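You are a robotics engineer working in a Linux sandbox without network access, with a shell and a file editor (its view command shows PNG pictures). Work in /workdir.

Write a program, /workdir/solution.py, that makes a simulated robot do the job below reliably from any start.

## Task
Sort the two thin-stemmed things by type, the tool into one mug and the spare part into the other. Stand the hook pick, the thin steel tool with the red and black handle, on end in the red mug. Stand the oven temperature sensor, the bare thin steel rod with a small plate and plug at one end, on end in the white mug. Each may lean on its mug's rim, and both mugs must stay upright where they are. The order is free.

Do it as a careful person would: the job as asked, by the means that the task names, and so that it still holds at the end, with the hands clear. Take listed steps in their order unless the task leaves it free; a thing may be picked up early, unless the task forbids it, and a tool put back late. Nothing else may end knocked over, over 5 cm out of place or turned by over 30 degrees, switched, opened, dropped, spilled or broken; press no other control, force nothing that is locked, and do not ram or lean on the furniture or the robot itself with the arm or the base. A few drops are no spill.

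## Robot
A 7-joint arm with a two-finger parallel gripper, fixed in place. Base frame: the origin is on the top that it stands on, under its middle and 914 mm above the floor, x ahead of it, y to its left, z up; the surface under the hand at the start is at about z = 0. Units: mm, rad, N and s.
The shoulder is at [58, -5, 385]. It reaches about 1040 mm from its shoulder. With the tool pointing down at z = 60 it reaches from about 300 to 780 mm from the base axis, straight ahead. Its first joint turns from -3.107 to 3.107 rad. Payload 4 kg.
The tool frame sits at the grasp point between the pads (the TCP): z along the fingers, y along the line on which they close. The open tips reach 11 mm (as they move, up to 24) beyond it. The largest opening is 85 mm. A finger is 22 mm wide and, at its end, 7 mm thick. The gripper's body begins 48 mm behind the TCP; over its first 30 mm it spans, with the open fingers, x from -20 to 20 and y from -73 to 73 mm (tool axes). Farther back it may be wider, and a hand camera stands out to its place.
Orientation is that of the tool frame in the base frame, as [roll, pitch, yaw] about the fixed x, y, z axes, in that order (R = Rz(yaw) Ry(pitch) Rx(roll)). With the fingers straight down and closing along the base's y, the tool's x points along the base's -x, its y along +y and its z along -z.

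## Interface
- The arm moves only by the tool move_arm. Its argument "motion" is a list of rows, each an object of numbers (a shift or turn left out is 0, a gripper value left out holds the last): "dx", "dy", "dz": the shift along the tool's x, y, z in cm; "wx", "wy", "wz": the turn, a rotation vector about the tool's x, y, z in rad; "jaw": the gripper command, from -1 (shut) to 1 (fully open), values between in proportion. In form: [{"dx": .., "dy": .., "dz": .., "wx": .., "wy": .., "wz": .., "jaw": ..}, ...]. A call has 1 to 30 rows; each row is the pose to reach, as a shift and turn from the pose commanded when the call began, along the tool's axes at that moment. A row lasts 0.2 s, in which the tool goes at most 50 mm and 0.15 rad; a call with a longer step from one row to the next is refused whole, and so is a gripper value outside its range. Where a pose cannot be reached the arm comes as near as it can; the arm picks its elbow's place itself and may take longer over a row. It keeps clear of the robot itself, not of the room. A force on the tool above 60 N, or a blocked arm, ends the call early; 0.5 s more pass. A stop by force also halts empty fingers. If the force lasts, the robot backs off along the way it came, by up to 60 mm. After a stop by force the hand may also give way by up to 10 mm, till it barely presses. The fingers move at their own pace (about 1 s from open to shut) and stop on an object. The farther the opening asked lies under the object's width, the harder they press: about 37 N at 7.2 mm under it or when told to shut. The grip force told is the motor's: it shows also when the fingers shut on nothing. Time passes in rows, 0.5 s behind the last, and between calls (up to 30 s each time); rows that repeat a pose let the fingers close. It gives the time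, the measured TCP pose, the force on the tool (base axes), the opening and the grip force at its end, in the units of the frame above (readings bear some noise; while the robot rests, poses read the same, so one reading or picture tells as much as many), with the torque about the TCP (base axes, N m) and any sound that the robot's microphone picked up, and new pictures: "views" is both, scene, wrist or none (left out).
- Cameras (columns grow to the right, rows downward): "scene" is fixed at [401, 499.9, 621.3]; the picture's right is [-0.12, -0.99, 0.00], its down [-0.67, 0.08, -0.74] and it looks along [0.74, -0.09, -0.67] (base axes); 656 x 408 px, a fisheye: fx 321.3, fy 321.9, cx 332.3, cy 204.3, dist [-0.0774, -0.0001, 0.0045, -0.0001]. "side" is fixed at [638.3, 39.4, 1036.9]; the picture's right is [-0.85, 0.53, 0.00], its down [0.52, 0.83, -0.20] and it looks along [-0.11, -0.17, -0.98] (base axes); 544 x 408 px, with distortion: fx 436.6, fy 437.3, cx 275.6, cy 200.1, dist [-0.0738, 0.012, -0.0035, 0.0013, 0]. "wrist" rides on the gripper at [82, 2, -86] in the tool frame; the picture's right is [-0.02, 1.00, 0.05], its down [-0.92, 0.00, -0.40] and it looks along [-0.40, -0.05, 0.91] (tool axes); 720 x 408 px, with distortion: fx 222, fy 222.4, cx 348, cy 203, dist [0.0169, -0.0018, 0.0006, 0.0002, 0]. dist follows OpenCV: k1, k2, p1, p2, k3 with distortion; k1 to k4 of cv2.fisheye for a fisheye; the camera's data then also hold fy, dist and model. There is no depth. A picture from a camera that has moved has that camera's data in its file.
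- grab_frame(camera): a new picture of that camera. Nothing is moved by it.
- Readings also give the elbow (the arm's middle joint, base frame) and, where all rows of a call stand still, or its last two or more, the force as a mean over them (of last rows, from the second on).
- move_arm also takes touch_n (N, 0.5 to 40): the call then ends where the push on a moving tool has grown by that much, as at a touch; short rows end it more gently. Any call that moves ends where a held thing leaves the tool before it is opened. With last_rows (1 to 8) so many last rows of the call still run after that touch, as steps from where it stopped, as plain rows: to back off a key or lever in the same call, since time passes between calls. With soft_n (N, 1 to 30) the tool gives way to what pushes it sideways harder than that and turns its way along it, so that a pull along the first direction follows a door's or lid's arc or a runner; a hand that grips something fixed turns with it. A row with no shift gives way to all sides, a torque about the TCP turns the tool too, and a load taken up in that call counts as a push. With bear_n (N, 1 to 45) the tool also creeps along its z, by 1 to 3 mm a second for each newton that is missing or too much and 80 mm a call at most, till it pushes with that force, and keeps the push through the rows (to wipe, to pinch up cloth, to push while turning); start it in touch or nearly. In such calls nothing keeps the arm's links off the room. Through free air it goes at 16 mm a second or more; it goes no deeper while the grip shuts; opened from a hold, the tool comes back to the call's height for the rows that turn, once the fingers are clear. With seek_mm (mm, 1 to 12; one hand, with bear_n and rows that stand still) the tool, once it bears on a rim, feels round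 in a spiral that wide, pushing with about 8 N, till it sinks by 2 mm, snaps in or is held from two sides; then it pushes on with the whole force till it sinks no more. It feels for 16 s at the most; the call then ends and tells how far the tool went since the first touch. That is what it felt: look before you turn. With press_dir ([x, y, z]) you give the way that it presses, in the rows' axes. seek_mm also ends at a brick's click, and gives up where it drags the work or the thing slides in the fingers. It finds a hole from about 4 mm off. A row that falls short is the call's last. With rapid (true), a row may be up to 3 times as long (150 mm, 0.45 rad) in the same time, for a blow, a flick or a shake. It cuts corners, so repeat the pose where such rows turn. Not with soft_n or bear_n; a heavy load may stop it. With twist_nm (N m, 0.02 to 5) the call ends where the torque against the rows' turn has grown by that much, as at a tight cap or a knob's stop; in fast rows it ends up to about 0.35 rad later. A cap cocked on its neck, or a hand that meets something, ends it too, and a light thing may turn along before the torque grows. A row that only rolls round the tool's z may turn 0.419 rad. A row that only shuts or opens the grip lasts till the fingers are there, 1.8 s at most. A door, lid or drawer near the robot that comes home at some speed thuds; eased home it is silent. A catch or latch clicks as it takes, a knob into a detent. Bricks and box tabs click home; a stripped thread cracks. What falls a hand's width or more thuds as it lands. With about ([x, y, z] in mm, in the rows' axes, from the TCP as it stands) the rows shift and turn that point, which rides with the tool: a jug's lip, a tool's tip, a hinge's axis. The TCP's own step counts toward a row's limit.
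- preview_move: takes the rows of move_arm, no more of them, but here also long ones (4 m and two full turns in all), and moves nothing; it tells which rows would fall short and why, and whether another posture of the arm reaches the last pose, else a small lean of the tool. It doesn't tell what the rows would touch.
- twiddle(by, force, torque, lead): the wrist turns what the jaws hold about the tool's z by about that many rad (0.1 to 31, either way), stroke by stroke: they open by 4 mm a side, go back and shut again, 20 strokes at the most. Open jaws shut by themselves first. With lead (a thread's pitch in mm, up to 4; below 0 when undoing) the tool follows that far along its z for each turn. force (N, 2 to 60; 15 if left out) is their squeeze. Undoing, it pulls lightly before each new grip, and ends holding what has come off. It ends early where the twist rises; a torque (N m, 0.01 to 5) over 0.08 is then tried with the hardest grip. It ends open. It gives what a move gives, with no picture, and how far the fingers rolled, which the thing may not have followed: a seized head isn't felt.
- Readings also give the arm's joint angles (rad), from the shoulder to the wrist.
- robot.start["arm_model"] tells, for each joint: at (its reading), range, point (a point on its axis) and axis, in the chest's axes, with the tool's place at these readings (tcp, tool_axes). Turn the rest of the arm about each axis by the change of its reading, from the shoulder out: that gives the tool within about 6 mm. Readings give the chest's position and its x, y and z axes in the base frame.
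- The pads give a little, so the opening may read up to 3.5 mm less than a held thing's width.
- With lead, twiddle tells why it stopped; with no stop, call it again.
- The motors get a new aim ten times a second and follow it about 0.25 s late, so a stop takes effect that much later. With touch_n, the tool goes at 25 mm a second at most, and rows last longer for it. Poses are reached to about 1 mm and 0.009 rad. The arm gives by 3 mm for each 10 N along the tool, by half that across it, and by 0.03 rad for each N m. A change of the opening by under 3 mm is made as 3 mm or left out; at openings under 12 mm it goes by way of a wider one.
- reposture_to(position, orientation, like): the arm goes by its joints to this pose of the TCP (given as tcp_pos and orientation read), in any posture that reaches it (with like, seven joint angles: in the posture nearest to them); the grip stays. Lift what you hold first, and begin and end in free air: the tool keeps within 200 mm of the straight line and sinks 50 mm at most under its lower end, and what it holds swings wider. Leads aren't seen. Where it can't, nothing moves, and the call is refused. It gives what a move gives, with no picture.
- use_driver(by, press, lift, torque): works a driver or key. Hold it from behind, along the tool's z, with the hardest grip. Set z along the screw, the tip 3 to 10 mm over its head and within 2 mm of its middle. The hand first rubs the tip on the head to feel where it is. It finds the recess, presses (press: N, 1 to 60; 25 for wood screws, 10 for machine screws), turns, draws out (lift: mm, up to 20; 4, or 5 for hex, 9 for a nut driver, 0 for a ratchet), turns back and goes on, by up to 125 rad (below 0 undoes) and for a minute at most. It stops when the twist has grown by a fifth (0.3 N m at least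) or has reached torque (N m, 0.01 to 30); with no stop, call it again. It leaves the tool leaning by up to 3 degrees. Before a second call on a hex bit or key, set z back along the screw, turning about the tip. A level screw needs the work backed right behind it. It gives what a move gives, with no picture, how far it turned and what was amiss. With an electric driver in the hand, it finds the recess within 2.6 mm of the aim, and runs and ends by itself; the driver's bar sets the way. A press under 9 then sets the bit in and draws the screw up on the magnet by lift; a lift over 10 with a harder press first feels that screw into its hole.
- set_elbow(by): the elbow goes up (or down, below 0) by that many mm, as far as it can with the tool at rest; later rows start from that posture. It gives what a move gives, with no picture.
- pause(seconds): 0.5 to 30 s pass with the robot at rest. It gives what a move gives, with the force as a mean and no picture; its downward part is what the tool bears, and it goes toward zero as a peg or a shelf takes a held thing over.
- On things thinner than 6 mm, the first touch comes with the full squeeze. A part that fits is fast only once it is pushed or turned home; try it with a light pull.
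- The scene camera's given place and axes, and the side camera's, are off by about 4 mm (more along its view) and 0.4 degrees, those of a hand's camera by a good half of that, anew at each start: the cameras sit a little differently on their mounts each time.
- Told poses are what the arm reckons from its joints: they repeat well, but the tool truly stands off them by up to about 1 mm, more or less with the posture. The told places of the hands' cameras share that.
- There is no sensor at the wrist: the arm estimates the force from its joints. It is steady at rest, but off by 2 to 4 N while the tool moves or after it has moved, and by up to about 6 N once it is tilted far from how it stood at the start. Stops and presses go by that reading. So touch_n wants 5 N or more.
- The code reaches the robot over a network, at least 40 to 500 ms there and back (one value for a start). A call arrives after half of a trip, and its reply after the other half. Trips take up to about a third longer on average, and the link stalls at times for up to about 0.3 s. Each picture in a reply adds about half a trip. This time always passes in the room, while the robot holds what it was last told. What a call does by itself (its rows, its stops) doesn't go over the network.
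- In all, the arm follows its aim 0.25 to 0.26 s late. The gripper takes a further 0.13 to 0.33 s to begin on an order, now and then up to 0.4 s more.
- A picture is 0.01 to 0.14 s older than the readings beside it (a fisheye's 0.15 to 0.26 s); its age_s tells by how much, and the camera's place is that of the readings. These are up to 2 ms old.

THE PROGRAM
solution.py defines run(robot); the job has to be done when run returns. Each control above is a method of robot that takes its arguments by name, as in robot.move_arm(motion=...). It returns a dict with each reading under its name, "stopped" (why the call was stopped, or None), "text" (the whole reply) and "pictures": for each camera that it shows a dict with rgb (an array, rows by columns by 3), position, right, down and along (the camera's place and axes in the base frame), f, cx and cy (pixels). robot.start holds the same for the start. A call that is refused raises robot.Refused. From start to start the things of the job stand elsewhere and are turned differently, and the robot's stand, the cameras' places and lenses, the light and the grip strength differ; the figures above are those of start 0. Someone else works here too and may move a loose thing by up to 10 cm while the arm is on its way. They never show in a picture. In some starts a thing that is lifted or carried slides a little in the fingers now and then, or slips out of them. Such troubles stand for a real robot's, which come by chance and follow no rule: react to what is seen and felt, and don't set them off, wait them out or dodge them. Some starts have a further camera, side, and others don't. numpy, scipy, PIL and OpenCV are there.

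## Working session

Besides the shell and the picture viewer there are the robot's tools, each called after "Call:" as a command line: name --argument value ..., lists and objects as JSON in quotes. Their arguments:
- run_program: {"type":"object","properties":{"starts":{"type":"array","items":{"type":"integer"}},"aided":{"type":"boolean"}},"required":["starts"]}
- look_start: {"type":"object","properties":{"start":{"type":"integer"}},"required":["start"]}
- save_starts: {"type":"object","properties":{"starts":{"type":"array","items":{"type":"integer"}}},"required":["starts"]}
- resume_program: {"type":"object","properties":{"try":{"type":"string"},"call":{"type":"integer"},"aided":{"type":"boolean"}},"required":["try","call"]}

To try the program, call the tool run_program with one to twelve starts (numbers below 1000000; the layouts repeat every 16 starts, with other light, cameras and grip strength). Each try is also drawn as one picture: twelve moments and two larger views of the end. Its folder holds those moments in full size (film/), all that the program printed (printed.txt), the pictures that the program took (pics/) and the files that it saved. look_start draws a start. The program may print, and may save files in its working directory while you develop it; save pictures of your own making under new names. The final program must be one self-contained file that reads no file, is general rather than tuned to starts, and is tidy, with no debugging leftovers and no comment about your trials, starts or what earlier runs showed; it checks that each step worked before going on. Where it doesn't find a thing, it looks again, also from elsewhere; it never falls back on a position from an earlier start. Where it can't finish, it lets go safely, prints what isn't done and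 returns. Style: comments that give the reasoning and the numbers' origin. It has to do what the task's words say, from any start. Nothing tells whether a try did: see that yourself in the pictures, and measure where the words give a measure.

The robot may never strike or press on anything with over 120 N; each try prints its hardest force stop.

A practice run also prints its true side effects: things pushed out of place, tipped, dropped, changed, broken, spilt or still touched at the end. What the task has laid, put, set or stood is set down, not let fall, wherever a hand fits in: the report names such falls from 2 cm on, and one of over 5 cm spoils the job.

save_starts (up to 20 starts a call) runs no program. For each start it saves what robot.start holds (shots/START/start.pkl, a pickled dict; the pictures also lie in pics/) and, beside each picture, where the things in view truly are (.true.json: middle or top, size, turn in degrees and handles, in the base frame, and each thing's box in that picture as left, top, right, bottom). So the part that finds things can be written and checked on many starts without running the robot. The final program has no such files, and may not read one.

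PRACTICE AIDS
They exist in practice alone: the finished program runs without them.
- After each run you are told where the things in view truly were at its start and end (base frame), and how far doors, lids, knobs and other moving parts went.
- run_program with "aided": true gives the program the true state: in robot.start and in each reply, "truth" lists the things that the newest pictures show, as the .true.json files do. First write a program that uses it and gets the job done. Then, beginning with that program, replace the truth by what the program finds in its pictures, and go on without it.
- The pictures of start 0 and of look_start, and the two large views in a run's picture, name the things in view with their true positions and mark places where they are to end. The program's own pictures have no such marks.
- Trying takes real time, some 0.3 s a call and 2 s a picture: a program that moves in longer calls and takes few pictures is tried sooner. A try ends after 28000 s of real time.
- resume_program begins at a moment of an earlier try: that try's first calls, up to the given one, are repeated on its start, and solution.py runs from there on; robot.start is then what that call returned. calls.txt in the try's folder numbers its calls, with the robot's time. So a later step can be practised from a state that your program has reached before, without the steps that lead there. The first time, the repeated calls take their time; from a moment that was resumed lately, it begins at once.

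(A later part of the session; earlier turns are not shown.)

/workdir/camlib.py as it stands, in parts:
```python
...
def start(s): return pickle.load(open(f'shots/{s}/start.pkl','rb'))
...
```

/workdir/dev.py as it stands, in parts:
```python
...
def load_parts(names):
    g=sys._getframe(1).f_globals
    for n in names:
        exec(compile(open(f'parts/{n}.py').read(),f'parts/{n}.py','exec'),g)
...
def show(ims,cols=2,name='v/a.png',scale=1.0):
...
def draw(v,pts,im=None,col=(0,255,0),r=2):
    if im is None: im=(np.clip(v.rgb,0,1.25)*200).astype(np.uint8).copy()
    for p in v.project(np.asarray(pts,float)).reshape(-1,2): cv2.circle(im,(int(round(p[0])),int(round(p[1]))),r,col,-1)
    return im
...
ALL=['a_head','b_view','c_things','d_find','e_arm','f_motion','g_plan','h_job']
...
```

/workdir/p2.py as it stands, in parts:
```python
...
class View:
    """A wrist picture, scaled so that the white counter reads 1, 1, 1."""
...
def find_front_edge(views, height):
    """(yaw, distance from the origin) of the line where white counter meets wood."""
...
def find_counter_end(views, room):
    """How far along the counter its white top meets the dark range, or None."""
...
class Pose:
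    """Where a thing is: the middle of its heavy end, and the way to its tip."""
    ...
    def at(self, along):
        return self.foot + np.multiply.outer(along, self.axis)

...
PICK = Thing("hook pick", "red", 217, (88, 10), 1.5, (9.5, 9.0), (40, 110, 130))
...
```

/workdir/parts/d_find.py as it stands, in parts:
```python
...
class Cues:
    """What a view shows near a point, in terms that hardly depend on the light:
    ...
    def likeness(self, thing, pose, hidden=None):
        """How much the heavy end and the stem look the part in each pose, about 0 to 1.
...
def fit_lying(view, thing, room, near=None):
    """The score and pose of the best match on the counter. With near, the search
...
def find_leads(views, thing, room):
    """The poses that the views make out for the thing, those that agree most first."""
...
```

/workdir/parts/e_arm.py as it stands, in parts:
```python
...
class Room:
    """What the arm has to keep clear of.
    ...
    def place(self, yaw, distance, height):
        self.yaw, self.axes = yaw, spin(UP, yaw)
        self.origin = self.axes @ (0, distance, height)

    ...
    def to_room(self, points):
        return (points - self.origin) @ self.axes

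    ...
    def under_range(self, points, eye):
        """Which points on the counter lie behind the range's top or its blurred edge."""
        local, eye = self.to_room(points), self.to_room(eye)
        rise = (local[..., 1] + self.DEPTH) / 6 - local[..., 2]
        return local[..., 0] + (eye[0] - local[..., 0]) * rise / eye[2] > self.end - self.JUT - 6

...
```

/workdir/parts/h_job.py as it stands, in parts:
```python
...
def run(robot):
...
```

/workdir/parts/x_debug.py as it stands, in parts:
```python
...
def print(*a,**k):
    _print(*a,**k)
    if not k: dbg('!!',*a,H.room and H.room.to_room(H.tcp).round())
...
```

View /workdir/v/g.png

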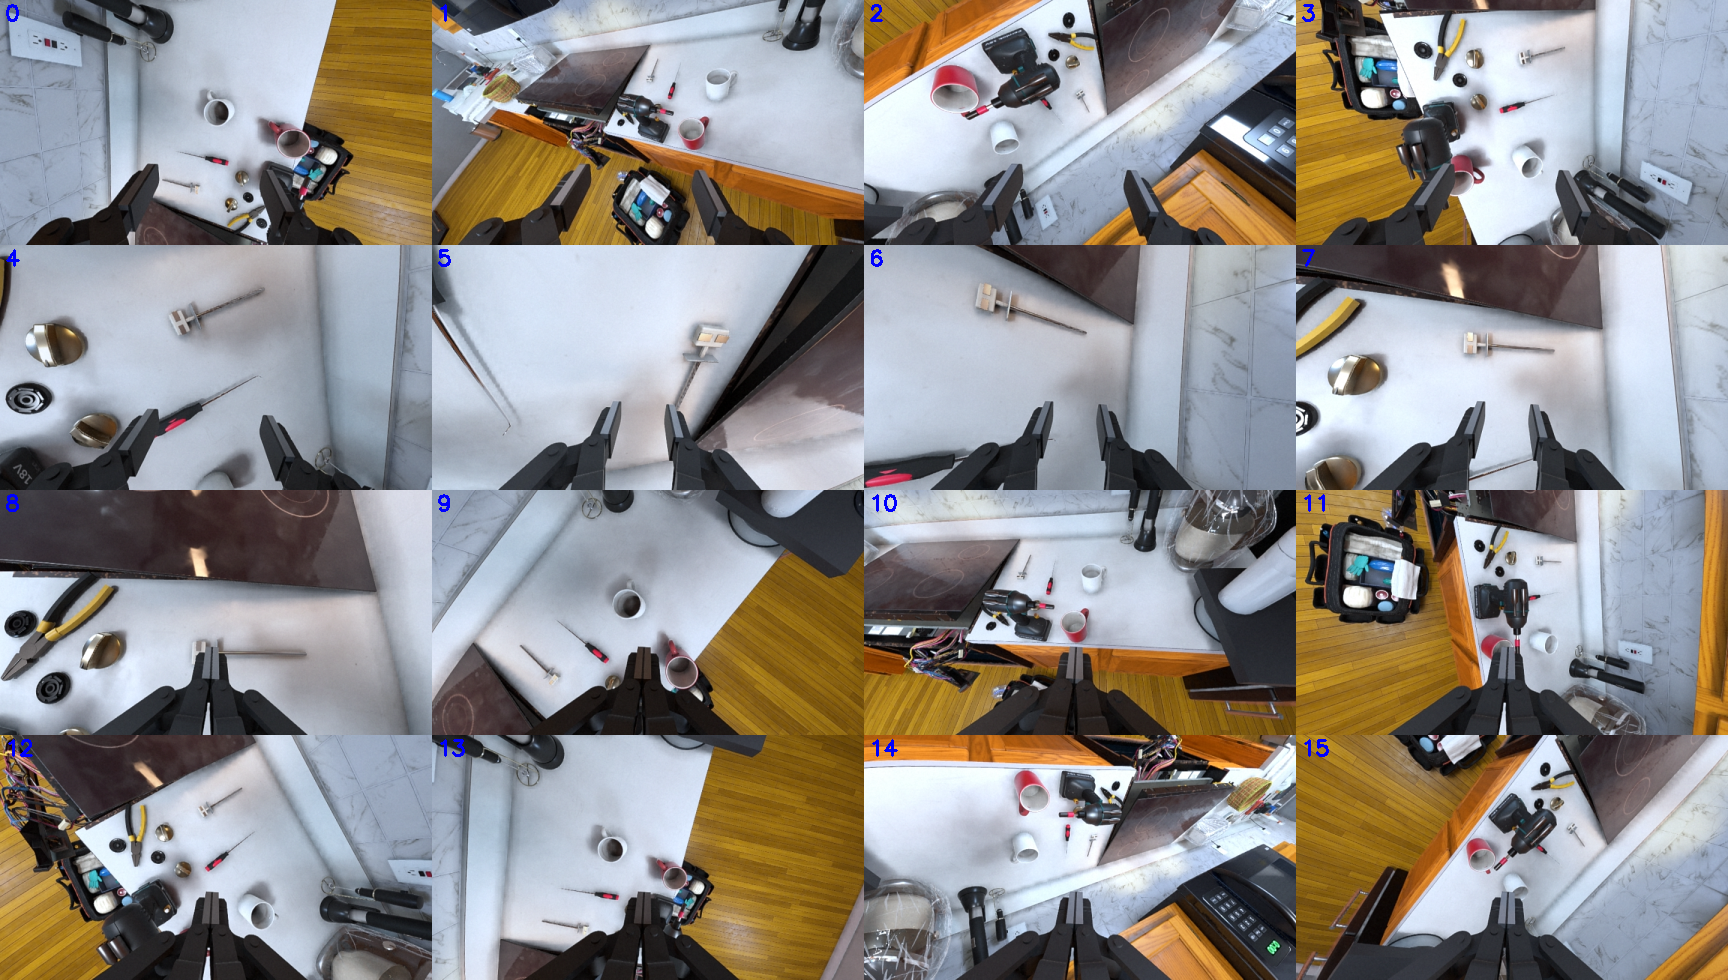

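Call:
run_program --starts '[480008,480009,480010,480011,480012,480013,480014,480015]'

```text
start 480008: the program ran to its end; ended at 284 s after 115 calls; force stops 0; side effects: none; picture: runs/050_start480008/film.png
truly, at the start (base frame, mm): hook pick middle [311.0, -602.0, 5.0], turned -130.0 degrees; mug middle [357.0, -297.0, 42.0], turned 123.0 degrees; oven temperature sensor middle [295.0, -735.0, 1.0], turned 60.0 degrees; mug middle [155.0, -470.0, 42.0], turned 45.0 degrees; direction switch middle [487.0, -406.0, 169.0], slid to -4.0 (shut -4.0, open 4.0); driver chuck middle [403.0, -415.0, 193.0], turned to -0.0 degrees (shut 0.0, open 360.0); driver trigger middle [468.0, -412.0, 150.0], slid to -0.0 (shut 0.0, open 7.0); impact driver middle [487.0, -410.0, 136.0], turned -177.0 degrees
truly, at the end (base frame, mm): hook pick middle [332.0, -321.0, 103.0], turned -165.0 degrees; mug middle [357.0, -297.0, 42.0], turned 123.0 degrees; oven temperature sensor middle [116.0, -493.0, 85.0], turned 15.0 degrees; mug middle [155.0, -470.0, 42.0], turned 45.0 degrees; direction switch middle [487.0, -406.0, 169.0], slid to -4.0 (shut -4.0, open 4.0); driver trigger middle [468.0, -412.0, 150.0], slid to -0.0 (shut 0.0, open 7.0); impact driver middle [487.0, -410.0, 136.0], turned -177.0 degrees; driver chuck middle [403.0, -415.0, 193.0], turned to -0.0 degrees (shut 0.0, open 360.0); battery pack release button middle [547.0, -407.0, 22.0], turned to -0.0 degrees (shut 0.0, open 14.0); battery pack middle [492.0, -410.0, 15.0], turned -177.0 degrees
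truly, parts that move: direction switch slides from -4 (shut) to 4 (open) mm: -4 at the start, -4 to -4 on the way, -4 at the end; driver chuck turns from 0 (shut) to 360 (open) degrees: -0 at the start, -0 to -0 on the way, -0 at the end; driver trigger slides from 0 (shut) to 7 (open) mm: -0 at the start, -0 to -0 on the way, -0 at the end; battery pack release button turns from 0 (shut) to 14 (open) degrees: -0 at the start, -0 to -0 on the way, -0 at the end; pliers handle turns from 0 (shut) to 32 (open) degrees: -0 at the start, -0 to -0 on the way, -0 at the end; pan drawer slides from 0 (shut) to 400 (open) mm: 0 at the start, 0 to 0 on the way, 0 at the end; frother whisk turns from 0 (shut) to 360 (open) degrees: 0 at the start, 0 to 0 on the way, 0 at the end; frother button slides from 0 (shut) to 2 (open) mm: -0 at the start, -0 to -0 on the way, -0 at the end

start 480009: the program ran to its end; ended at 333 s after 122 calls; force stops 0; side effects: none; picture: runs/050_start480009/film.png
truly, at the start (base frame, mm): hook pick middle [648.0, -253.0, 6.0], turned -79.0 degrees; mug middle [507.0, -25.0, 43.0], turned -64.0 degrees; oven temperature sensor middle [745.0, -285.0, 2.0], turned 101.0 degrees; mug middle [443.0, -254.0, 43.0], turned -166.0 degrees; driver chuck middle [543.0, 33.0, 194.0], turned to -0.0 degrees (shut 0.0, open 360.0); electric corkscrew middle [187.0, -400.0, 160.0], turned -166.0 degrees; driver trigger middle [605.0, 16.0, 151.0], slid to -0.0 (shut 0.0, open 7.0); direction switch middle [626.0, 15.0, 170.0], slid to -4.0 (shut -4.0, open 4.0); milk frother middle [255.0, -460.0, 165.0], turned 163.0 degrees; impact driver middle [624.0, 11.0, 136.0], turned 165.0 degrees; mixer head middle [6.0, -318.0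, 234.0], turned to -0.0 degrees (shut 0.0, open 45.0); corkscrew cradle middle [183.0, -382.0, 66.0], turned -166.0 degrees; mixer dust cover middle [8.0, -289.0, 148.0], turned 175.0 degrees; frother stand middle [255.0, -460.0, 73.0], turned 163.0 degrees; steel mixing bowl middle [10.0, -271.0, 97.0], turned 175.0 degrees; battery pack middle [629.0, 10.0, 16.0], turned 165.0 degrees
truly, at the end (base frame, mm): hook pick middle [466.0, -26.0, 103.0], turned -152.0 degrees; mug middle [507.0, -25.0, 43.0], turned -64.0 degrees; oven temperature sensor middle [465.0, -276.0, 84.0], turned 104.0 degrees; mug middle [443.0, -254.0, 43.0], turned -166.0 degrees; driver chuck middle [543.0, 33.0, 194.0], turned to -0.0 degrees (shut 0.0, open 360.0); direction switch middle [626.0, 15.0, 170.0], slid to -4.0 (shut -4.0, open 4.0); driver trigger middle [605.0, 16.0, 151.0], slid to -0.0 (shut 0.0, open 7.0); impact driver middle [624.0, 11.0, 136.0], turned 165.0 degrees
truly, parts that move: driver chuck turns from 0 (shut) to 360 (open) degrees: -0 at the start, -0 to -0 on the way, -0 at the end; driver trigger slides from 0 (shut) to 7 (open) mm: -0 at the start, -0 to -0 on the way, -0 at the end; direction switch slides from -4 (shut) to 4 (open) mm: -4 at the start, -4 to -4 on the way, -4 at the end; mixer head turns from 0 (shut) to 45 (open) degrees: -0 at the start, -0 to -0 on the way, -0 at the end; battery pack release button turns from 0 (shut) to 14 (open) degrees: -0 at the start, -0 to -0 on the way, -0 at the end; microwave start key slides from 0 (shut) to 2 (open) mm: -0 at the start, -0 to -0 on the way, -0 at the end; pliers handle turns from 0 (shut) to 32 (open) degrees: -0 at the start, -0 to -0 on the way, -0 at the end; microwave nine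 key slides from 0 (shut) to 2 (open) mm: -0 at the start, -0 to -0 on the way, -0 at the end

start 480010: the program ran to its end; ended at 472 s after 209 calls; force stops 0; side effects: none; picture: runs/050_start480010/film.png
truly, at the start (base frame, mm): hook pick middle [675.0, -128.0, 9.0], turned -66.0 degrees; mug middle [474.0, 96.0, 46.0], turned -177.0 degrees; oven temperature sensor middle [833.0, -194.0, 5.0], turned 101.0 degrees; mug middle [453.0, -46.0, 46.0], turned 55.0 degrees; driver chuck middle [588.0, 92.0, 197.0], turned to -0.0 degrees (shut 0.0, open 360.0); direction switch middle [648.0, 152.0, 173.0], slid to -4.0 (shut -4.0, open 4.0); driver trigger middle [636.0, 136.0, 154.0], slid to -0.0 (shut 0.0, open 7.0); impact driver middle [650.0, 149.0, 140.0], turned -138.0 degrees
truly, at the end (base frame, mm): hook pick middle [491.0, 61.0, 107.0], turned -90.0 degrees; mug middle [474.0, 96.0, 46.0], turned -177.0 degrees; oven temperature sensor middle [451.0, -88.0, 88.0], turned 105.0 degrees; mug middle [453.0, -46.0, 46.0], turned 55.0 degrees; driver chuck middle [588.0, 92.0, 197.0], turned to -0.0 degrees (shut 0.0, open 360.0); direction switch middle [648.0, 152.0, 173.0], slid to -4.0 (shut -4.0, open 4.0); driver trigger middle [636.0, 136.0, 154.0], slid to -0.0 (shut 0.0, open 7.0); impact driver middle [650.0, 149.0, 140.0], turned -138.0 degrees
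truly, parts that move: driver chuck turns from 0 (shut) to 360 (open) degrees: -0 at the start, -0 to -0 on the way, -0 at the end; direction switch slides from -4 (shut) to 4 (open) mm: -4 at the start, -4 to -4 on the way, -4 at the end; driver trigger slides from 0 (shut) to 7 (open) mm: -0 at the start, -0 to -0 on the way, -0 at the end; battery pack release button turns from 0 (shut) to 14 (open) degrees: -0 at the start, -0 to -0 on the way, -0 at the end; microwave start key slides from 0 (shut) to 2 (open) mm: -0 at the start, -0 to -0 on the way, -0 at the end; microwave nine key slides from 0 (shut) to 2 (open) mm: -0 at the start, -0 to -0 on the way, -0 at the end; microwave zero key slides from 0 (shut) to 2 (open) mm: -0 at the start, -0 to -0 on the way, -0 at the end; microwave three key slides from 0 (shut) to 2 (open) mm: -0 at the start, -0 to -0 on the way, -0 at the end
Looking again: the oven temperature sensor slipped out of the fingers.
Looking again: the oven temperature sensor slipped out of the fingers.
Looking again: the oven temperature sensor slipped out of the fingers.
Looking again: a move ended early: the held thing left the tool; the commanded pose is now the measured one.
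Looking again: the hook pick slipped out of the fingers.
Looking again: the hook pick slipped out of the fingers.

start 480011: the program ran to its end; ended at 380 s after 163 calls; force stops 0; side effects: none; picture: runs/050_start480011/film.png
truly, at the start (base frame, mm): hook pick middle [656.0, -128.0, 4.0], turned -57.0 degrees; mug middle [475.0, 64.0, 41.0], turned -70.0 degrees; oven temperature sensor middle [807.0, -199.0, 0.0], turned 79.0 degrees; mug middle [448.0, -105.0, 41.0], turned -174.0 degrees; direction switch middle [650.0, 140.0, 168.0], slid to -4.0 (shut -4.0, open 4.0); driver chuck middle [589.0, 80.0, 192.0], turned to -0.0 degrees (shut 0.0, open 360.0); driver trigger middle [637.0, 123.0, 149.0], slid to -0.0 (shut 0.0, open 7.0); impact driver middle [652.0, 136.0, 134.0], turned -138.0 degrees; battery pack middle [655.0, 139.0, 14.0], turned -138.0 degrees; knob bezel middle [722.0, 105.0, -2.0], turned -137.0 degrees; range knob middle [684.0, 43.0, 9.0], turned -131.0 degrees; range knob middle [771.0, 36.0, 9.0], turned -167.0 degrees
truly, at the end (base frame, mm): hook pick middle [450.0, 49.0, 103.0], turned -118.0 degrees; mug middle [475.0, 64.0, 41.0], turned -70.0 degrees; oven temperature sensor middle [479.0, -127.0, 83.0], turned 120.0 degrees; mug middle [448.0, -105.0, 41.0], turned -174.0 degrees; driver chuck middle [589.0, 80.0, 192.0], turned to -0.0 degrees (shut 0.0, open 360.0); direction switch middle [650.0, 140.0, 168.0], slid to -4.0 (shut -4.0, open 4.0); driver trigger middle [637.0, 123.0, 149.0], slid to -0.0 (shut 0.0, open 7.0); impact driver middle [652.0, 136.0, 134.0], turned -138.0 degrees; battery pack middle [655.0, 139.0, 14.0], turned -138.0 degrees
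truly, parts that move: direction switch slides from -4 (shut) to 4 (open) mm: -4 at the start, -4 to -4 on the way, -4 at the end; driver chuck turns from 0 (shut) to 360 (open) degrees: -0 at the start, -0 to -0 on the way, -0 at the end; driver trigger slides from 0 (shut) to 7 (open) mm: -0 at the start, -0 to -0 on the way, -0 at the end; corkscrew button slides from 0 (shut) to 2 (open) mm: -0 at the start, -0 to -0 on the way, -0 at the end; battery pack release button turns from 0 (shut) to 14 (open) degrees: -0 at the start, -0 to -0 on the way, -0 at the end; pliers handle turns from 0 (shut) to 32 (open) degrees: 0 at the start, 0 to 0 on the way, 0 at the end; plate wall cupboard door turns from 0 (shut) to 105 (open) degrees: 0 at the start, 0 to 0 on the way, 0 at the end; pan drawer slides from 0 (shut) to 400 (open) mm: 0 at the start, 0 to 0 on the way, 0 at the end
Looking again: the oven temperature sensor slipped out of the fingers.
Looking again: the oven temperature sensor slipped out of the fingers.
Looking again: the hook pick slipped out of the fingers.

start 480012: the program ran to its end; ended at 680 s after 289 calls; force stops 0; side effects: none; picture: runs/050_start480012/film.png
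truly, at the start (base frame, mm): hook pick middle [701.0, -162.0, 9.0], turned -51.0 degrees; mug middle [494.0, 21.0, 47.0], turned 49.0 degrees; oven temperature sensor middle [863.0, -238.0, 5.0], turned 106.0 degrees; mug middle [472.0, -128.0, 47.0], turned -177.0 degrees; driver chuck middle [602.0, 29.0, 197.0], turned to -0.0 degrees (shut 0.0, open 360.0); impact driver middle [659.0, 91.0, 140.0], turned -133.0 degrees; battery pack middle [662.0, 94.0, 19.0], turned -133.0 degrees; range knob middle [749.0, 33.0, 14.0], turned -142.0 degrees; range knob middle [779.0, -28.0, 14.0], turned 166.0 degrees; battery pack release button middle [700.0, 135.0, 26.0], turned to -0.0 degrees (shut 0.0, open 14.0); knob bezel middle [758.0, 81.0, 3.0], turned -127.0 degrees
truly, at the end (base frame, mm): hook pick middle [483.0, -29.0, 108.0], turned -90.0 degrees; mug middle [494.0, 21.0, 47.0], turned 49.0 degrees; oven temperature sensor middle [474.0, -153.0, 90.0], turned 47.0 degrees; mug middle [472.0, -128.0, 47.0], turned -177.0 degrees; driver chuck middle [602.0, 29.0, 197.0], turned to -0.0 degrees (shut 0.0, open 360.0); direction switch middle [656.0, 94.0, 173.0], slid to -4.0 (shut -4.0, open 4.0); driver trigger middle [646.0, 76.0, 154.0], slid to -0.0 (shut 0.0, open 7.0); impact driver middle [659.0, 91.0, 140.0], turned -133.0 degrees; battery pack middle [662.0, 94.0, 19.0], turned -133.0 degrees; battery pack release button middle [700.0, 135.0, 26.0], turned to -0.0 degrees (shut 0.0, open 14.0)
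truly, parts that move: driver chuck turns from 0 (shut) to 360 (open) degrees: -0 at the start, -0 to -0 on the way, -0 at the end; battery pack release button turns from 0 (shut) to 14 (open) degrees: -0 at the start, -0 to -0 on the way, -0 at the end; direction switch slides from -4 (shut) to 4 (open) mm: -4 at the start, -4 to -4 on the way, -4 at the end; driver trigger slides from 0 (shut) to 7 (open) mm: -0 at the start, -0 to -0 on the way, -0 at the end; pliers handle turns from 0 (shut) to 32 (open) degrees: -0 at the start, -0 to -0 on the way, -0 at the end; microwave start key slides from 0 (shut) to 2 (open) mm: -0 at the start, -0 to -0 on the way, -0 at the end; microwave nine key slides from 0 (shut) to 2 (open) mm: -0 at the start, -0 to -0 on the way, -0 at the end; microwave zero key slides from 0 (shut) to 2 (open) mm: -0 at the start, -0 to -0 on the way, -0 at the end
Looking again: the oven temperature sensor slipped out of the fingers.
Looking again: the oven temperature sensor slipped out of the fingers.
Looking again: the hook pick slipped out of the fingers.
Looking again: a move ended early: the held thing left the tool; the commanded pose is now the measured one.
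Looking again: the hook pick slipped out of the fingers.
Looking again: the hook pick slipped out of the fingers.
Looking again: the hook pick slipped out of the fingers.
Looking again: the hook pick slipped out of the fingers.

start 480013: the program ran to its end; ended at 358 s after 130 calls; force stops 0; side effects: none; picture: runs/050_start480013/film.png
truly, at the start (base frame, mm): hook pick middle [642.0, -176.0, 0.0], turned -63.0 degrees; mug middle [446.0, -11.0, 38.0], turned -122.0 degrees; oven temperature sensor middle [846.0, -213.0, -4.0], turned 83.0 degrees; mug middle [432.0, -143.0, 38.0], turned -177.0 degrees; driver chuck middle [580.0, 36.0, 188.0], turned to -0.0 degrees (shut 0.0, open 360.0); driver trigger middle [630.0, 77.0, 145.0], slid to -0.0 (shut 0.0, open 7.0); direction switch middle [643.0, 93.0, 164.0], slid to -4.0 (shut -4.0, open 4.0); impact driver middle [645.0, 90.0, 131.0], turned -141.0 degrees; range knob middle [676.0, -11.0, 4.0], turned -118.0 degrees; battery pack middle [648.0, 93.0, 10.0], turned -141.0 degrees; milk frother middle [309.0, -445.0, 159.0], turned 159.0 degrees; knob bezel middle [735.0, 43.0, -6.0], turned -157.0 degrees; corkscrew button middle [207.0, -401.0, 211.0], slid to -0.0 (shut 0.0, open 2.0); range knob middle [777.0, -20.0, 4.0], turned 150.0 degrees
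truly, at the end (base frame, mm): hook pick middle [448.0, -31.0, 99.0], turned -104.0 degrees; mug middle [446.0, -10.0, 38.0], turned -122.0 degrees; oven temperature sensor middle [429.0, -161.0, 79.0], turned 46.0 degrees; mug middle [432.0, -143.0, 38.0], turned -177.0 degrees; driver chuck middle [580.0, 36.0, 188.0], turned to -0.0 degrees (shut 0.0, open 360.0); direction switch middle [643.0, 93.0, 164.0], slid to -4.0 (shut -4.0, open 4.0); driver trigger middle [630.0, 77.0, 145.0], slid to -0.0 (shut 0.0, open 7.0); impact driver middle [645.0, 90.0, 131.0], turned -141.0 degrees; battery pack middle [648.0, 93.0, 10.0], turned -141.0 degrees
truly, parts that move: driver chuck turns from 0 (shut) to 360 (open) degrees: -0 at the start, -0 to -0 on the way, -0 at the end; driver trigger slides from 0 (shut) to 7 (open) mm: -0 at the start, -0 to -0 on the way, -0 at the end; direction switch slides from -4 (shut) to 4 (open) mm: -4 at the start, -4 to -4 on the way, -4 at the end; corkscrew button slides from 0 (shut) to 2 (open) mm: -0 at the start, -0 to -0 on the way, -0 at the end; battery pack release button turns from 0 (shut) to 14 (open) degrees: -0 at the start, -0 to -0 on the way, -0 at the end; pliers handle turns from 0 (shut) to 32 (open) degrees: -0 at the start, -0 to -0 on the way, -0 at the end; pan drawer slides from 0 (shut) to 400 (open) mm: 0 at the start, 0 to 0 on the way, 0 at the end; glass cooktop turns from 0 (shut) to 42 (open) degrees: 8.9 at the start, 8.9 to 8.9 on the way, 8.9 at the end
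Looking again: the oven temperature sensor is not where it was.

start 480014: the program ran to its end; ended at 576 s after 248 calls; force stops 0; side effects: none; picture: runs/050_start480014/film.png
truly, at the start (base frame, mm): hook pick middle [319.0, -487.0, 7.0], turned -124.0 degrees; mug middle [327.0, -205.0, 44.0], turned -53.0 degrees; oven temperature sensor middle [381.0, -635.0, 3.0], turned 158.0 degrees; mug middle [146.0, -338.0, 44.0], turned 60.0 degrees; driver chuck middle [381.0, -257.0, 195.0], turned to -0.0 degrees (shut 0.0, open 360.0); direction switch middle [465.0, -271.0, 171.0], slid to -4.0 (shut -4.0, open 4.0); driver trigger middle [444.0, -271.0, 152.0], slid to -0.0 (shut 0.0, open 7.0); impact driver middle [463.0, -275.0, 138.0], turned 168.0 degrees; battery pack middle [468.0, -276.0, 17.0], turned 168.0 degrees; battery pack release button middle [523.0, -288.0, 24.0], turned to -0.0 degrees (shut 0.0, open 14.0)
truly, at the end (base frame, mm): hook pick middle [301.0, -223.0, 106.0], turned -110.0 degrees; mug middle [327.0, -205.0, 44.0], turned -53.0 degrees; oven temperature sensor middle [106.0, -352.0, 90.0], turned -16.0 degrees; mug middle [146.0, -338.0, 44.0], turned 60.0 degrees; driver chuck middle [381.0, -257.0, 195.0], turned to -0.0 degrees (shut 0.0, open 360.0); direction switch middle [465.0, -271.0, 171.0], slid to -4.0 (shut -4.0, open 4.0); driver trigger middle [444.0, -271.0, 152.0], slid to -0.0 (shut 0.0, open 7.0); impact driver middle [463.0, -275.0, 138.0], turned 168.0 degrees; battery pack release button middle [523.0, -288.0, 24.0], turned to -0.0 degrees (shut 0.0, open 14.0); battery pack middle [468.0, -276.0, 17.0], turned 168.0 degrees
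truly, parts that move: driver chuck turns from 0 (shut) to 360 (open) degrees: -0 at the start, -0 to -0 on the way, -0 at the end; direction switch slides from -4 (shut) to 4 (open) mm: -4 at the start, -4 to -4 on the way, -4 at the end; driver trigger slides from 0 (shut) to 7 (open) mm: -0 at the start, -0 to -0 on the way, -0 at the end; battery pack release button turns from 0 (shut) to 14 (open) degrees: -0 at the start, -0 to -0 on the way, -0 at the end; pliers handle turns from 0 (shut) to 32 (open) degrees: 0 at the start, 0 to 0 on the way, 0 at the end; pan drawer slides from 0 (shut) to 400 (open) mm: 0 at the start, 0 to 0 on the way, 0 at the end; corkscrew button slides from 0 (shut) to 2 (open) mm: -0 at the start, -0 to -0 on the way, -0 at the end; frother whisk turns from 0 (shut) to 360 (open) degrees: 0 at the start, 0 to 0 on the way, 0 at the end
Looking again: the oven temperature sensor is not where it was.
Looking again: the oven temperature sensor slipped out of the fingers.
Looking again: the hook pick slipped out of the fingers.
Starting over: the fingers cannot get at the hook pick.
Looking again: the hook pick slipped out of the fingers.
Looking again: the hook pick slipped out of the fingers.

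start 480015: the program ran to its end; ended at 209 s after 91 calls; force stops 0; side effects: none; picture: runs/050_start480015/film.png
truly, at the start (base frame, mm): hook pick middle [559.0, -212.0, 7.0], turned -86.0 degrees; mug middle [379.0, -43.0, 45.0], turned -119.0 degrees; oven temperature sensor middle [740.0, -220.0, 3.0], turned -106.0 degrees; mug middle [354.0, -166.0, 45.0], turned 180.0 degrees; driver chuck middle [464.0, 29.0, 195.0], turned to -0.0 degrees (shut 0.0, open 360.0); direction switch middle [547.0, 45.0, 171.0], slid to -4.0 (shut -4.0, open 4.0); driver trigger middle [528.0, 38.0, 152.0], slid to -0.0 (shut 0.0, open 7.0); impact driver middle [547.0, 41.0, 138.0], turned -172.0 degrees; battery pack middle [551.0, 42.0, 17.0], turned -172.0 degrees; battery pack release button middle [607.0, 50.0, 24.0], turned to -0.0 degrees (shut 0.0, open 14.0); knob bezel middle [653.0, 25.0, 1.0], turned -130.0 degrees
truly, at the end (base frame, mm): hook pick middle [353.0, -39.0, 106.0], turned -165.0 degrees; mug middle [379.0, -43.0, 45.0], turned -119.0 degrees; oven temperature sensor middle [348.0, -183.0, 87.0], turned 29.0 degrees; mug middle [354.0, -166.0, 45.0], turned 180.0 degrees; driver chuck middle [464.0, 29.0, 195.0], turned to -0.0 degrees (shut 0.0, open 360.0); direction switch middle [547.0, 45.0, 171.0], slid to -4.0 (shut -4.0, open 4.0); driver trigger middle [528.0, 38.0, 152.0], slid to -0.0 (shut 0.0, open 7.0); impact driver middle [547.0, 41.0, 138.0], turned -172.0 degrees
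truly, parts that move: driver chuck turns from 0 (shut) to 360 (open) degrees: -0 at the start, -0 to -0 on the way, -0 at the end; direction switch slides from -4 (shut) to 4 (open) mm: -4 at the start, -4 to -4 on the way, -4 at the end; driver trigger slides from 0 (shut) to 7 (open) mm: -0 at the start, -0 to -0 on the way, -0 at the end; battery pack release button turns from 0 (shut) to 14 (open) degrees: -0 at the start, -0 to -0 on the way, -0 at the end; microwave start key slides from 0 (shut) to 2 (open) mm: -0 at the start, -0 to -0 on the way, -0 at the end; microwave nine key slides from 0 (shut) to 2 (open) mm: -0 at the start, -0 to -0 on the way, -0 at the end; microwave six key slides from 0 (shut) to 2 (open) mm: -0 at the start, -0 to -0 on the way, -0 at the end; microwave half-minute key slides from 0 (shut) to 2 (open) mm: -0 at the start, -0 to -0 on the way, -0 at the end
```

```bash
cd /workdir && python - <<'E'
import glob,cv2,numpy as np
ds=sorted(glob.glob('runs/048_start*'))+sorted(glob.glob('runs/050_start*'))
print(sorted(glob.glob(ds[0]+'/film/*')), cv2.imread(ds[0]+'/film.png').shape)
for d in ds: print(d[-6:],open(d+'/printed.txt').read().count('slipped'),end='; ')
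E
```

```text
['runs/048_start480000/film/00_0s.png', 'runs/048_start480000/film/01_20s.png', 'runs/048_start480000/film/02_59s.png', 'runs/048_start480000/film/03_74s.png', 'runs/048_start480000/film/04_92s.png', 'runs/048_start480000/film/05_114s.png', 'runs/048_start480000/film/06_139s.png', 'runs/048_start480000/film/07_168s.png', 'runs/048_start480000/film/08_198s.png', 'runs/048_start480000/film/09_219s.png', 'runs/048_start480000/film/10_263s.png', 'runs/048_start480000/film/11_292s.png'] (1000, 1280, 3)
480000 0; 480001 5; 480002 2; 480003 2; 480004 5; 480005 1; 480006 6; 480007 3; 480008 0; 480009 0; 480010 5; 480011 3; 480012 7; 480013 0; 480014 4; 480015 0; 
```

View /workdir/runs/050_start480014/film.png

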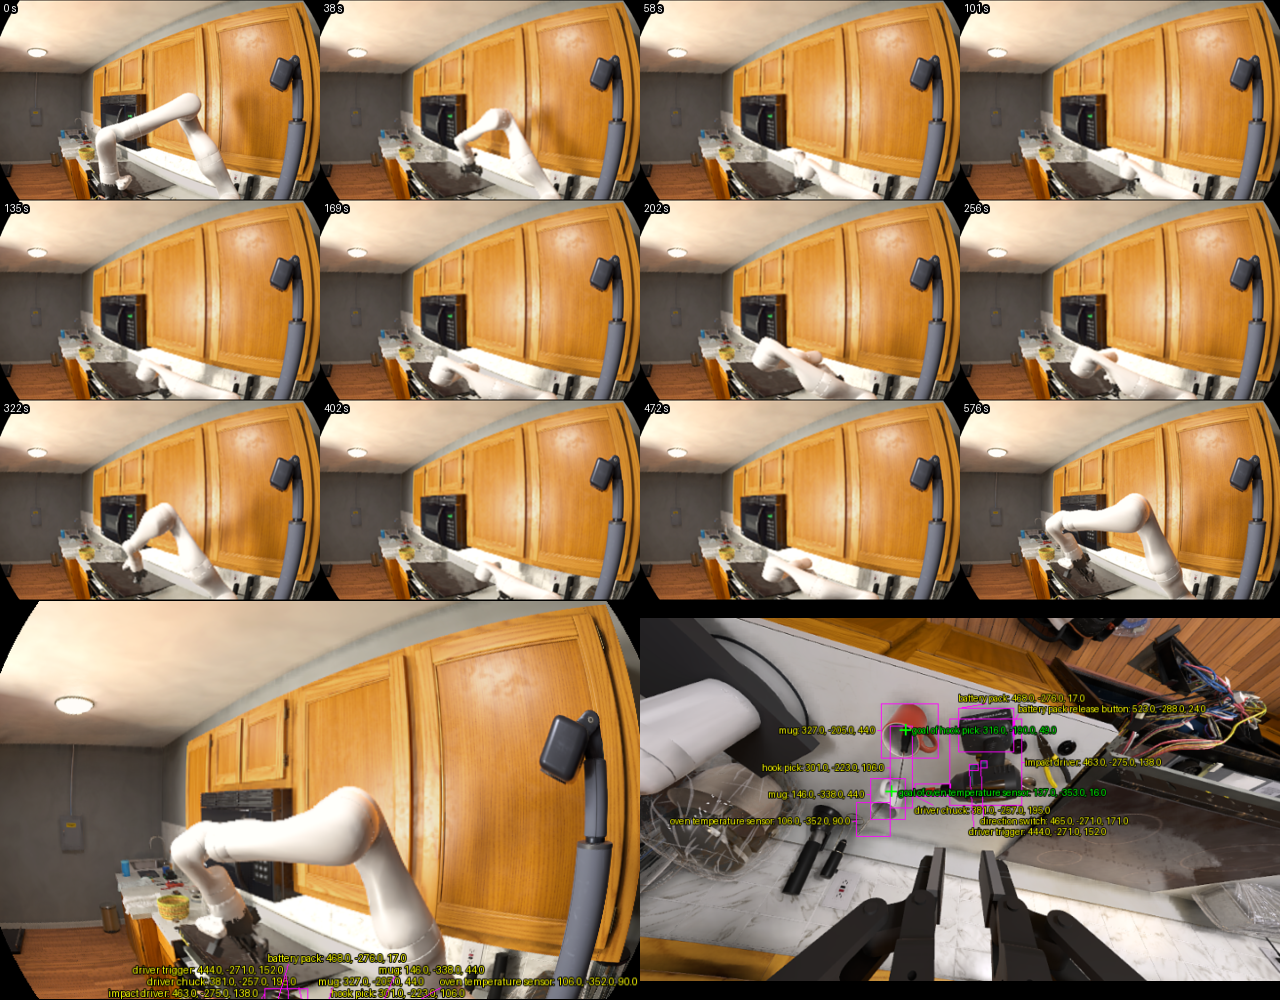

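```bash
cd /workdir && python - <<'E'
import glob,json,os,cv2,numpy as np
M={0:((489,14),(466,-107)),1:((470,67),(458,-78)),2:((511,90),(482,-141)),3:((520,67),(472,-145)),4:((291,-214),(151,-344)),5:((506,117),(496,-100)),6:((449,52),(390,-101)),7:((271,-251),(117,-366)),8:((357,-297),(155,-470)),9:((507,-25),(443,-254)),10:((474,96),(453,-46)),11:((475,64),(448,-105)),12:((494,21),(472,-128)),13:((446,-10),(432,-143)),14:((327,-205),(146,-338)),15:((379,-43),(354,-166))}
ds=sorted(glob.glob('runs/048_start*'))+sorted(glob.glob('runs/050_start*'))
key=lambda p:int(os.path.basename(p).split('_')[0])
ims=[]
for d in ds:
    p=sorted(glob.glob(d+'/pics/*wrist.png'),key=key)[-1];j=json.load(open(p[:-3]+'json'))
    c=np.r_[np.mean(M[int(d[-2:])],0),90]-j['position'];l=np.array([j[k] for k in('right','down','along')])@c
    u,v=l[:2]/l[2]*j['f']+(j['cx'],j['cy'])
    im=cv2.resize(cv2.getRectSubPix(cv2.imread(p),(190,160),(float(u),float(v))),None,fx=2,fy=2,interpolation=cv2.INTER_CUBIC)
    cv2.putText(im,d[-6:],(5,20),0,0.6,(255,0,0),2);ims.append(im)
cv2.imwrite('v/sheet.png',np.vstack([np.hstack(ims[i:i+4]) for i in range(0,16,4)]))
f=sorted(glob.glob('runs/050_start480014/pics/*wrist.png'),key=key)[1:]
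print(len(f));ims=[]
for k,p in list(enumerate(f))[20:36]:
    im=cv2.resize(cv2.imread(p),None,fx=.55,fy=.55,interpolation=cv2.INTER_AREA);cv2.putText(im,str(k),(5,20),0,0.7,(255,0,0),2);ims.append(im)
cv2.imwrite('v/g.png',np.vstack([np.hstack(ims[i:i+4]) for i in range(0,len(ims),4)]))
E
```

```text
55
```

View /workdir/v/sheet.png

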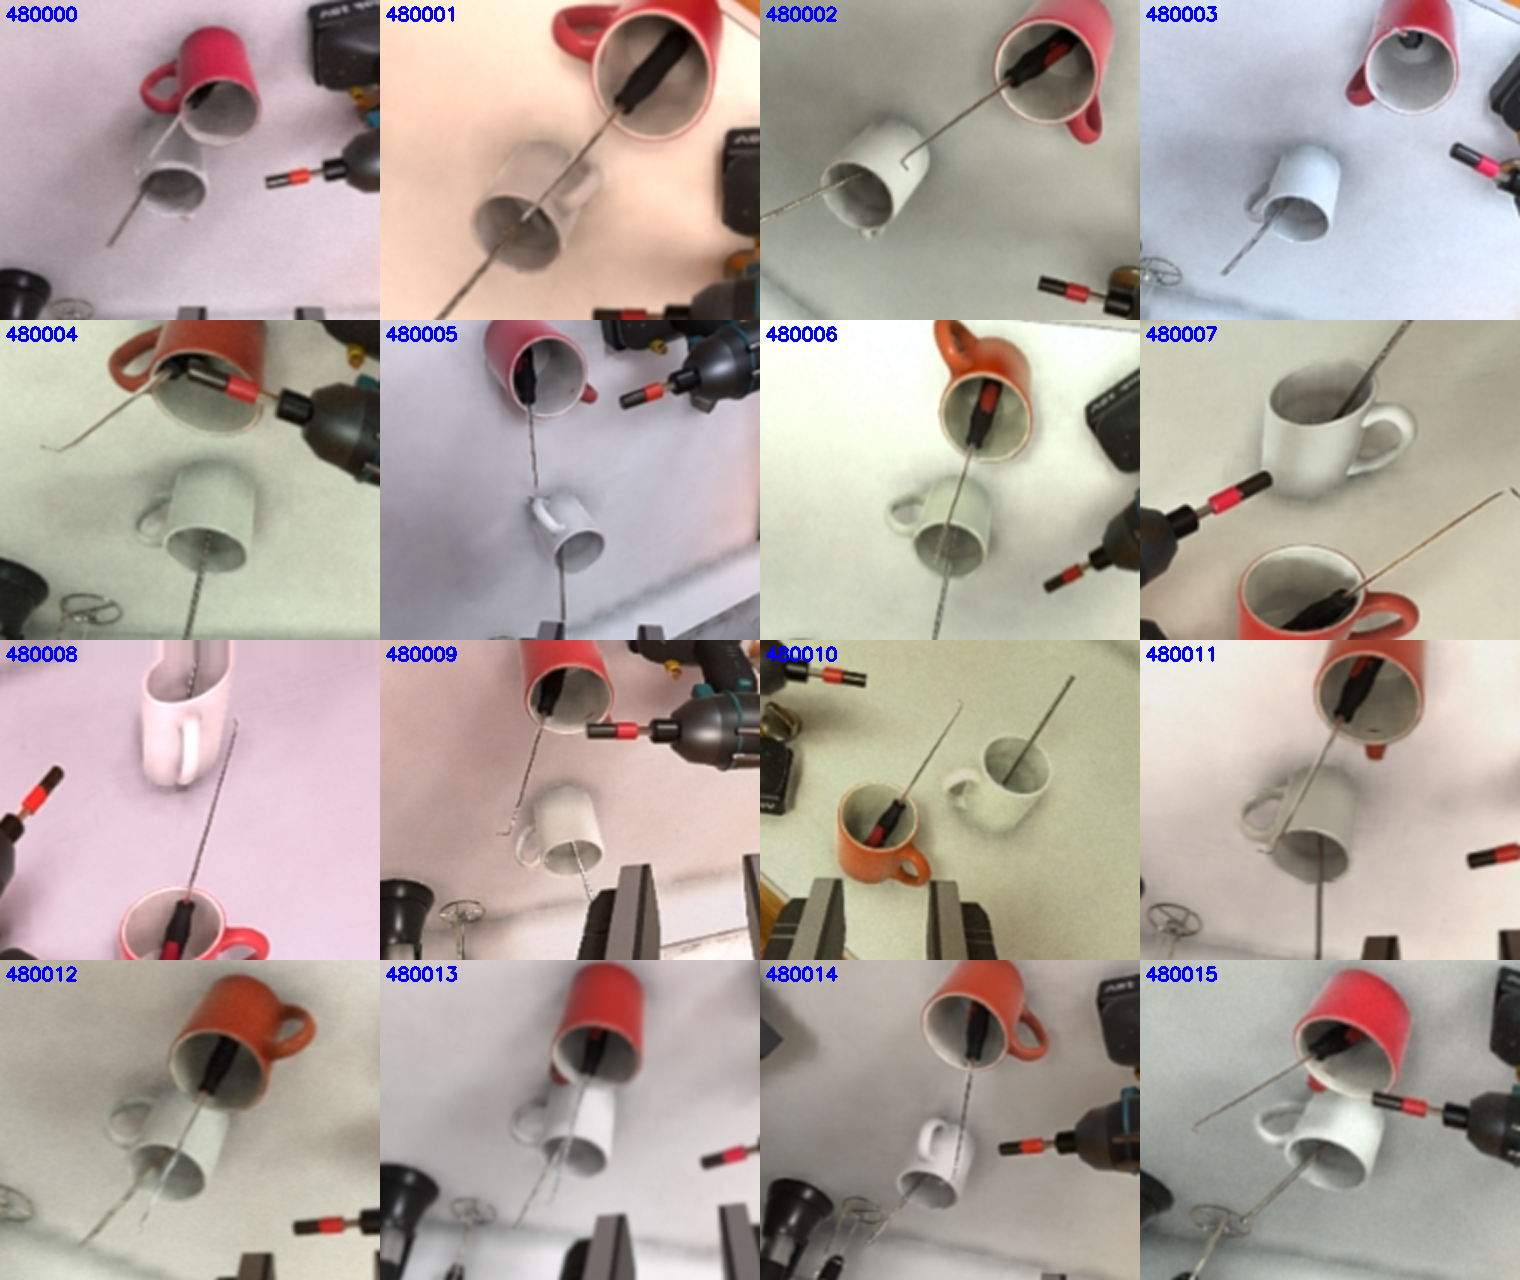

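View /workdir/v/g.png

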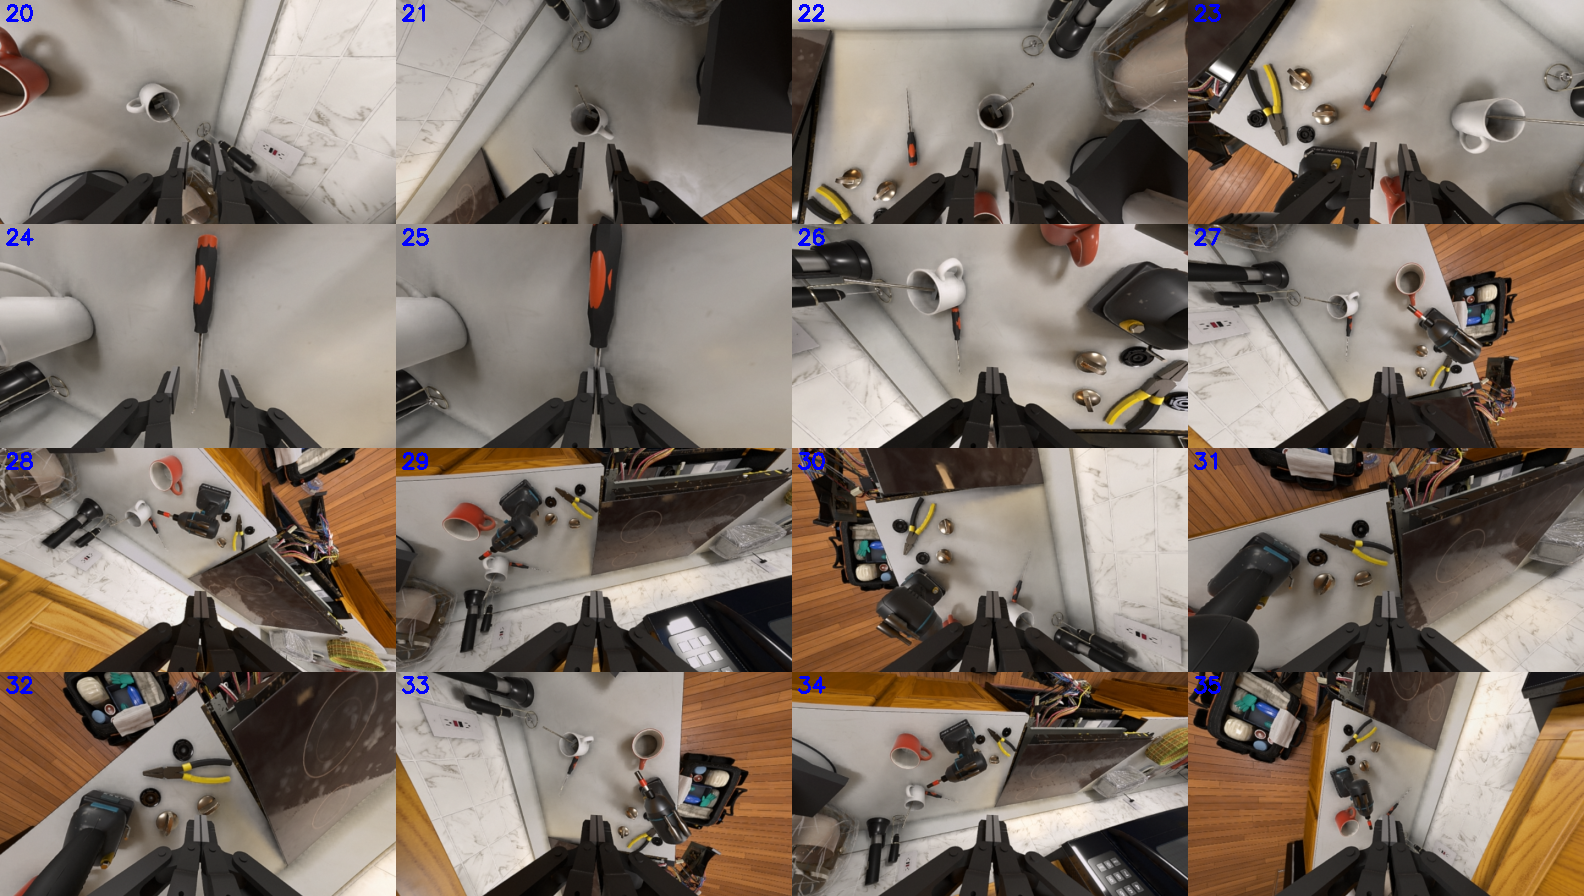

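```bash
cd /workdir && export OMP_NUM_THREADS=1 OPENBLAS_NUM_THREADS=1 && cat > raw.py <<'E'
"""Views from a clean run's pictures (no log): the tool pose follows from the camera's (nominal mount)."""
import pickle,json,cv2,glob,os,numpy as np
from scipy.spatial.transform import Rotation
def readings(run,ks,width=85):
    n=int(run.split('start')[1]);st=pickle.load(open(f'shots/{n if os.path.exists("shots/"+str(n)) else n%16}/start.pkl','rb'));p0=st['pictures']['wrist']
    T=Rotation.from_euler('xyz',st['orientation']).as_matrix();eye=(np.array(p0['position'])-st['tcp_pos'])@T;ax=np.array([p0[k] for k in('right','down','along')])@T
    f=sorted(glob.glob(f'runs/{run}/pics/*wrist.png'),key=lambda p:int(os.path.basename(p).split('_')[0]))[1:]
    out=[]
    for k in ks:
        pic=json.load(open(f[k][:-3]+'json'));pic['rgb']=cv2.imread(f[k])[...,::-1].copy()
        tool=Rotation.from_matrix(np.array([pic[k] for k in('right','down','along')]).T@ax)
        out.append(dict(pictures={'wrist':pic},tcp_pos=np.array(pic['position'])-tool.apply(eye),orientation=tool.as_euler('xyz'),width=width))
    return st,out
E
echo ok
```

```text
ok
```

Call:
save_starts --starts '[480014,480003]'

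```text
shots/480014: start.pkl, pics/000_scene.true.json, pics/000_wrist.true.json, pics/000_side.true.json
shots/480003: start.pkl, pics/000_scene.true.json, pics/000_wrist.true.json, pics/000_side.true.json
```

```bash
cd /workdir && export OMP_NUM_THREADS=1 OPENBLAS_NUM_THREADS=1 && cat > t_f2.py <<'E'
from dev import *;import raw
load_parts(ALL)
run='050_start480014'
st,R=raw.readings(run,range(26,40),0)
V=dict(zip(range(26,40),map(View,R)))
room=Room(*find_front_edge([View(st)],0))
views=[V[k] for k in(27,28,29,30)]
room.place(*find_front_edge(views,-3.5),-3.5);room.end=find_counter_end(views,room);print(room.end)
def tell(v,s,p):
    c=Cues(v,p.at(100));P=Pose(p.foot[None],p.axis[None]);h,stem=c.likeness(PICK,P,lambda q:room.under_range(q,v.eye))
    return f'{s:.2f} head {h[0]:.2f} stem {stem[0]:.2f} {room.to_room(p.at([0,217]))[:,:2].round().tolist()}'
ims=[]
for k in(27,28,29,30,33,34,35,36):
    s,p=fit_lying(V[k],PICK,room);print(k,tell(V[k],s,p))
    if k<31: ims.append(draw(V[k],p.at(np.r_[np.arange(0,88,8),np.arange(90,217,20)])))
leads=find_leads(views,PICK,room);print([room.to_room(p.at([0,217]))[:,:2].round().tolist() for p in leads])
p=leads[0]
for k in(31,32):
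    s,p=fit_lying(V[k],PICK,room,p);print(k,tell(V[k],s,p));ims.append(draw(V[k],p.at(np.r_[np.arange(0,88,8),np.arange(90,217,20)])))
true=find_leads([V[k] for k in(33,34,35,36)],PICK,room)[0]
for k in(26,27,28,29,30,37):
    s,p=fit_lying(V[k],PICK,room,true);print('true',k,tell(V[k],s,p))
show(ims,2)
E
python t_f2.py
```

```text
813.9999999999999
27 0.51 head 0.51 stem 0.51 [[486.0, -77.0], [672.0, 35.0]]
28 0.59 head 0.59 stem 0.57 [[-19.0, -341.0], [159.0, -217.0]]
29 0.39 head 0.38 stem 0.42 [[640.0, -55.0], [828.0, -163.0]]
30 0.38 head 0.23 stem 0.84 [[791.0, -384.0], [814.0, -168.0]]
33 0.47 head 0.94 stem 0.32 [[371.0, -362.0], [542.0, -496.0]]
34 0.42 head 0.51 stem 0.39 [[362.0, -357.0], [528.0, -497.0]]
35 0.40 head 0.40 stem 0.38 [[633.0, -52.0], [822.0, -158.0]]
36 0.52 head 0.91 stem 0.36 [[365.0, -360.0], [536.0, -494.0]]
[[[-19.0, -341.0], [159.0, -217.0]], [[486.0, -77.0], [672.0, 35.0]], [[640.0, -55.0], [828.0, -163.0]], [[791.0, -384.0], [814.0, -168.0]]]
31 0.00 head 0.00 stem 0.00 [[-171.0, -523.0], [-3.0, -386.0]]
32 0.00 head 0.00 stem 0.00 [[-328.0, -698.0], [-160.0, -561.0]]
true 26 0.67 head 1.06 stem 0.55 [[371.0, -364.0], [542.0, -496.0]]
true 27 0.44 head 1.01 stem 0.24 [[370.0, -363.0], [541.0, -496.0]]
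true 28 0.47 head 0.89 stem 0.33 [[370.0, -363.0], [539.0, -499.0]]
true 29 0.28 head 0.28 stem 0.29 [[346.0, -249.0], [417.0, -454.0]]
true 30 0.32 head 0.88 stem 0.13 [[365.0, -360.0], [537.0, -492.0]]
true 37 0.62 head 0.87 stem 0.53 [[369.0, -362.0], [541.0, -494.0]]
```

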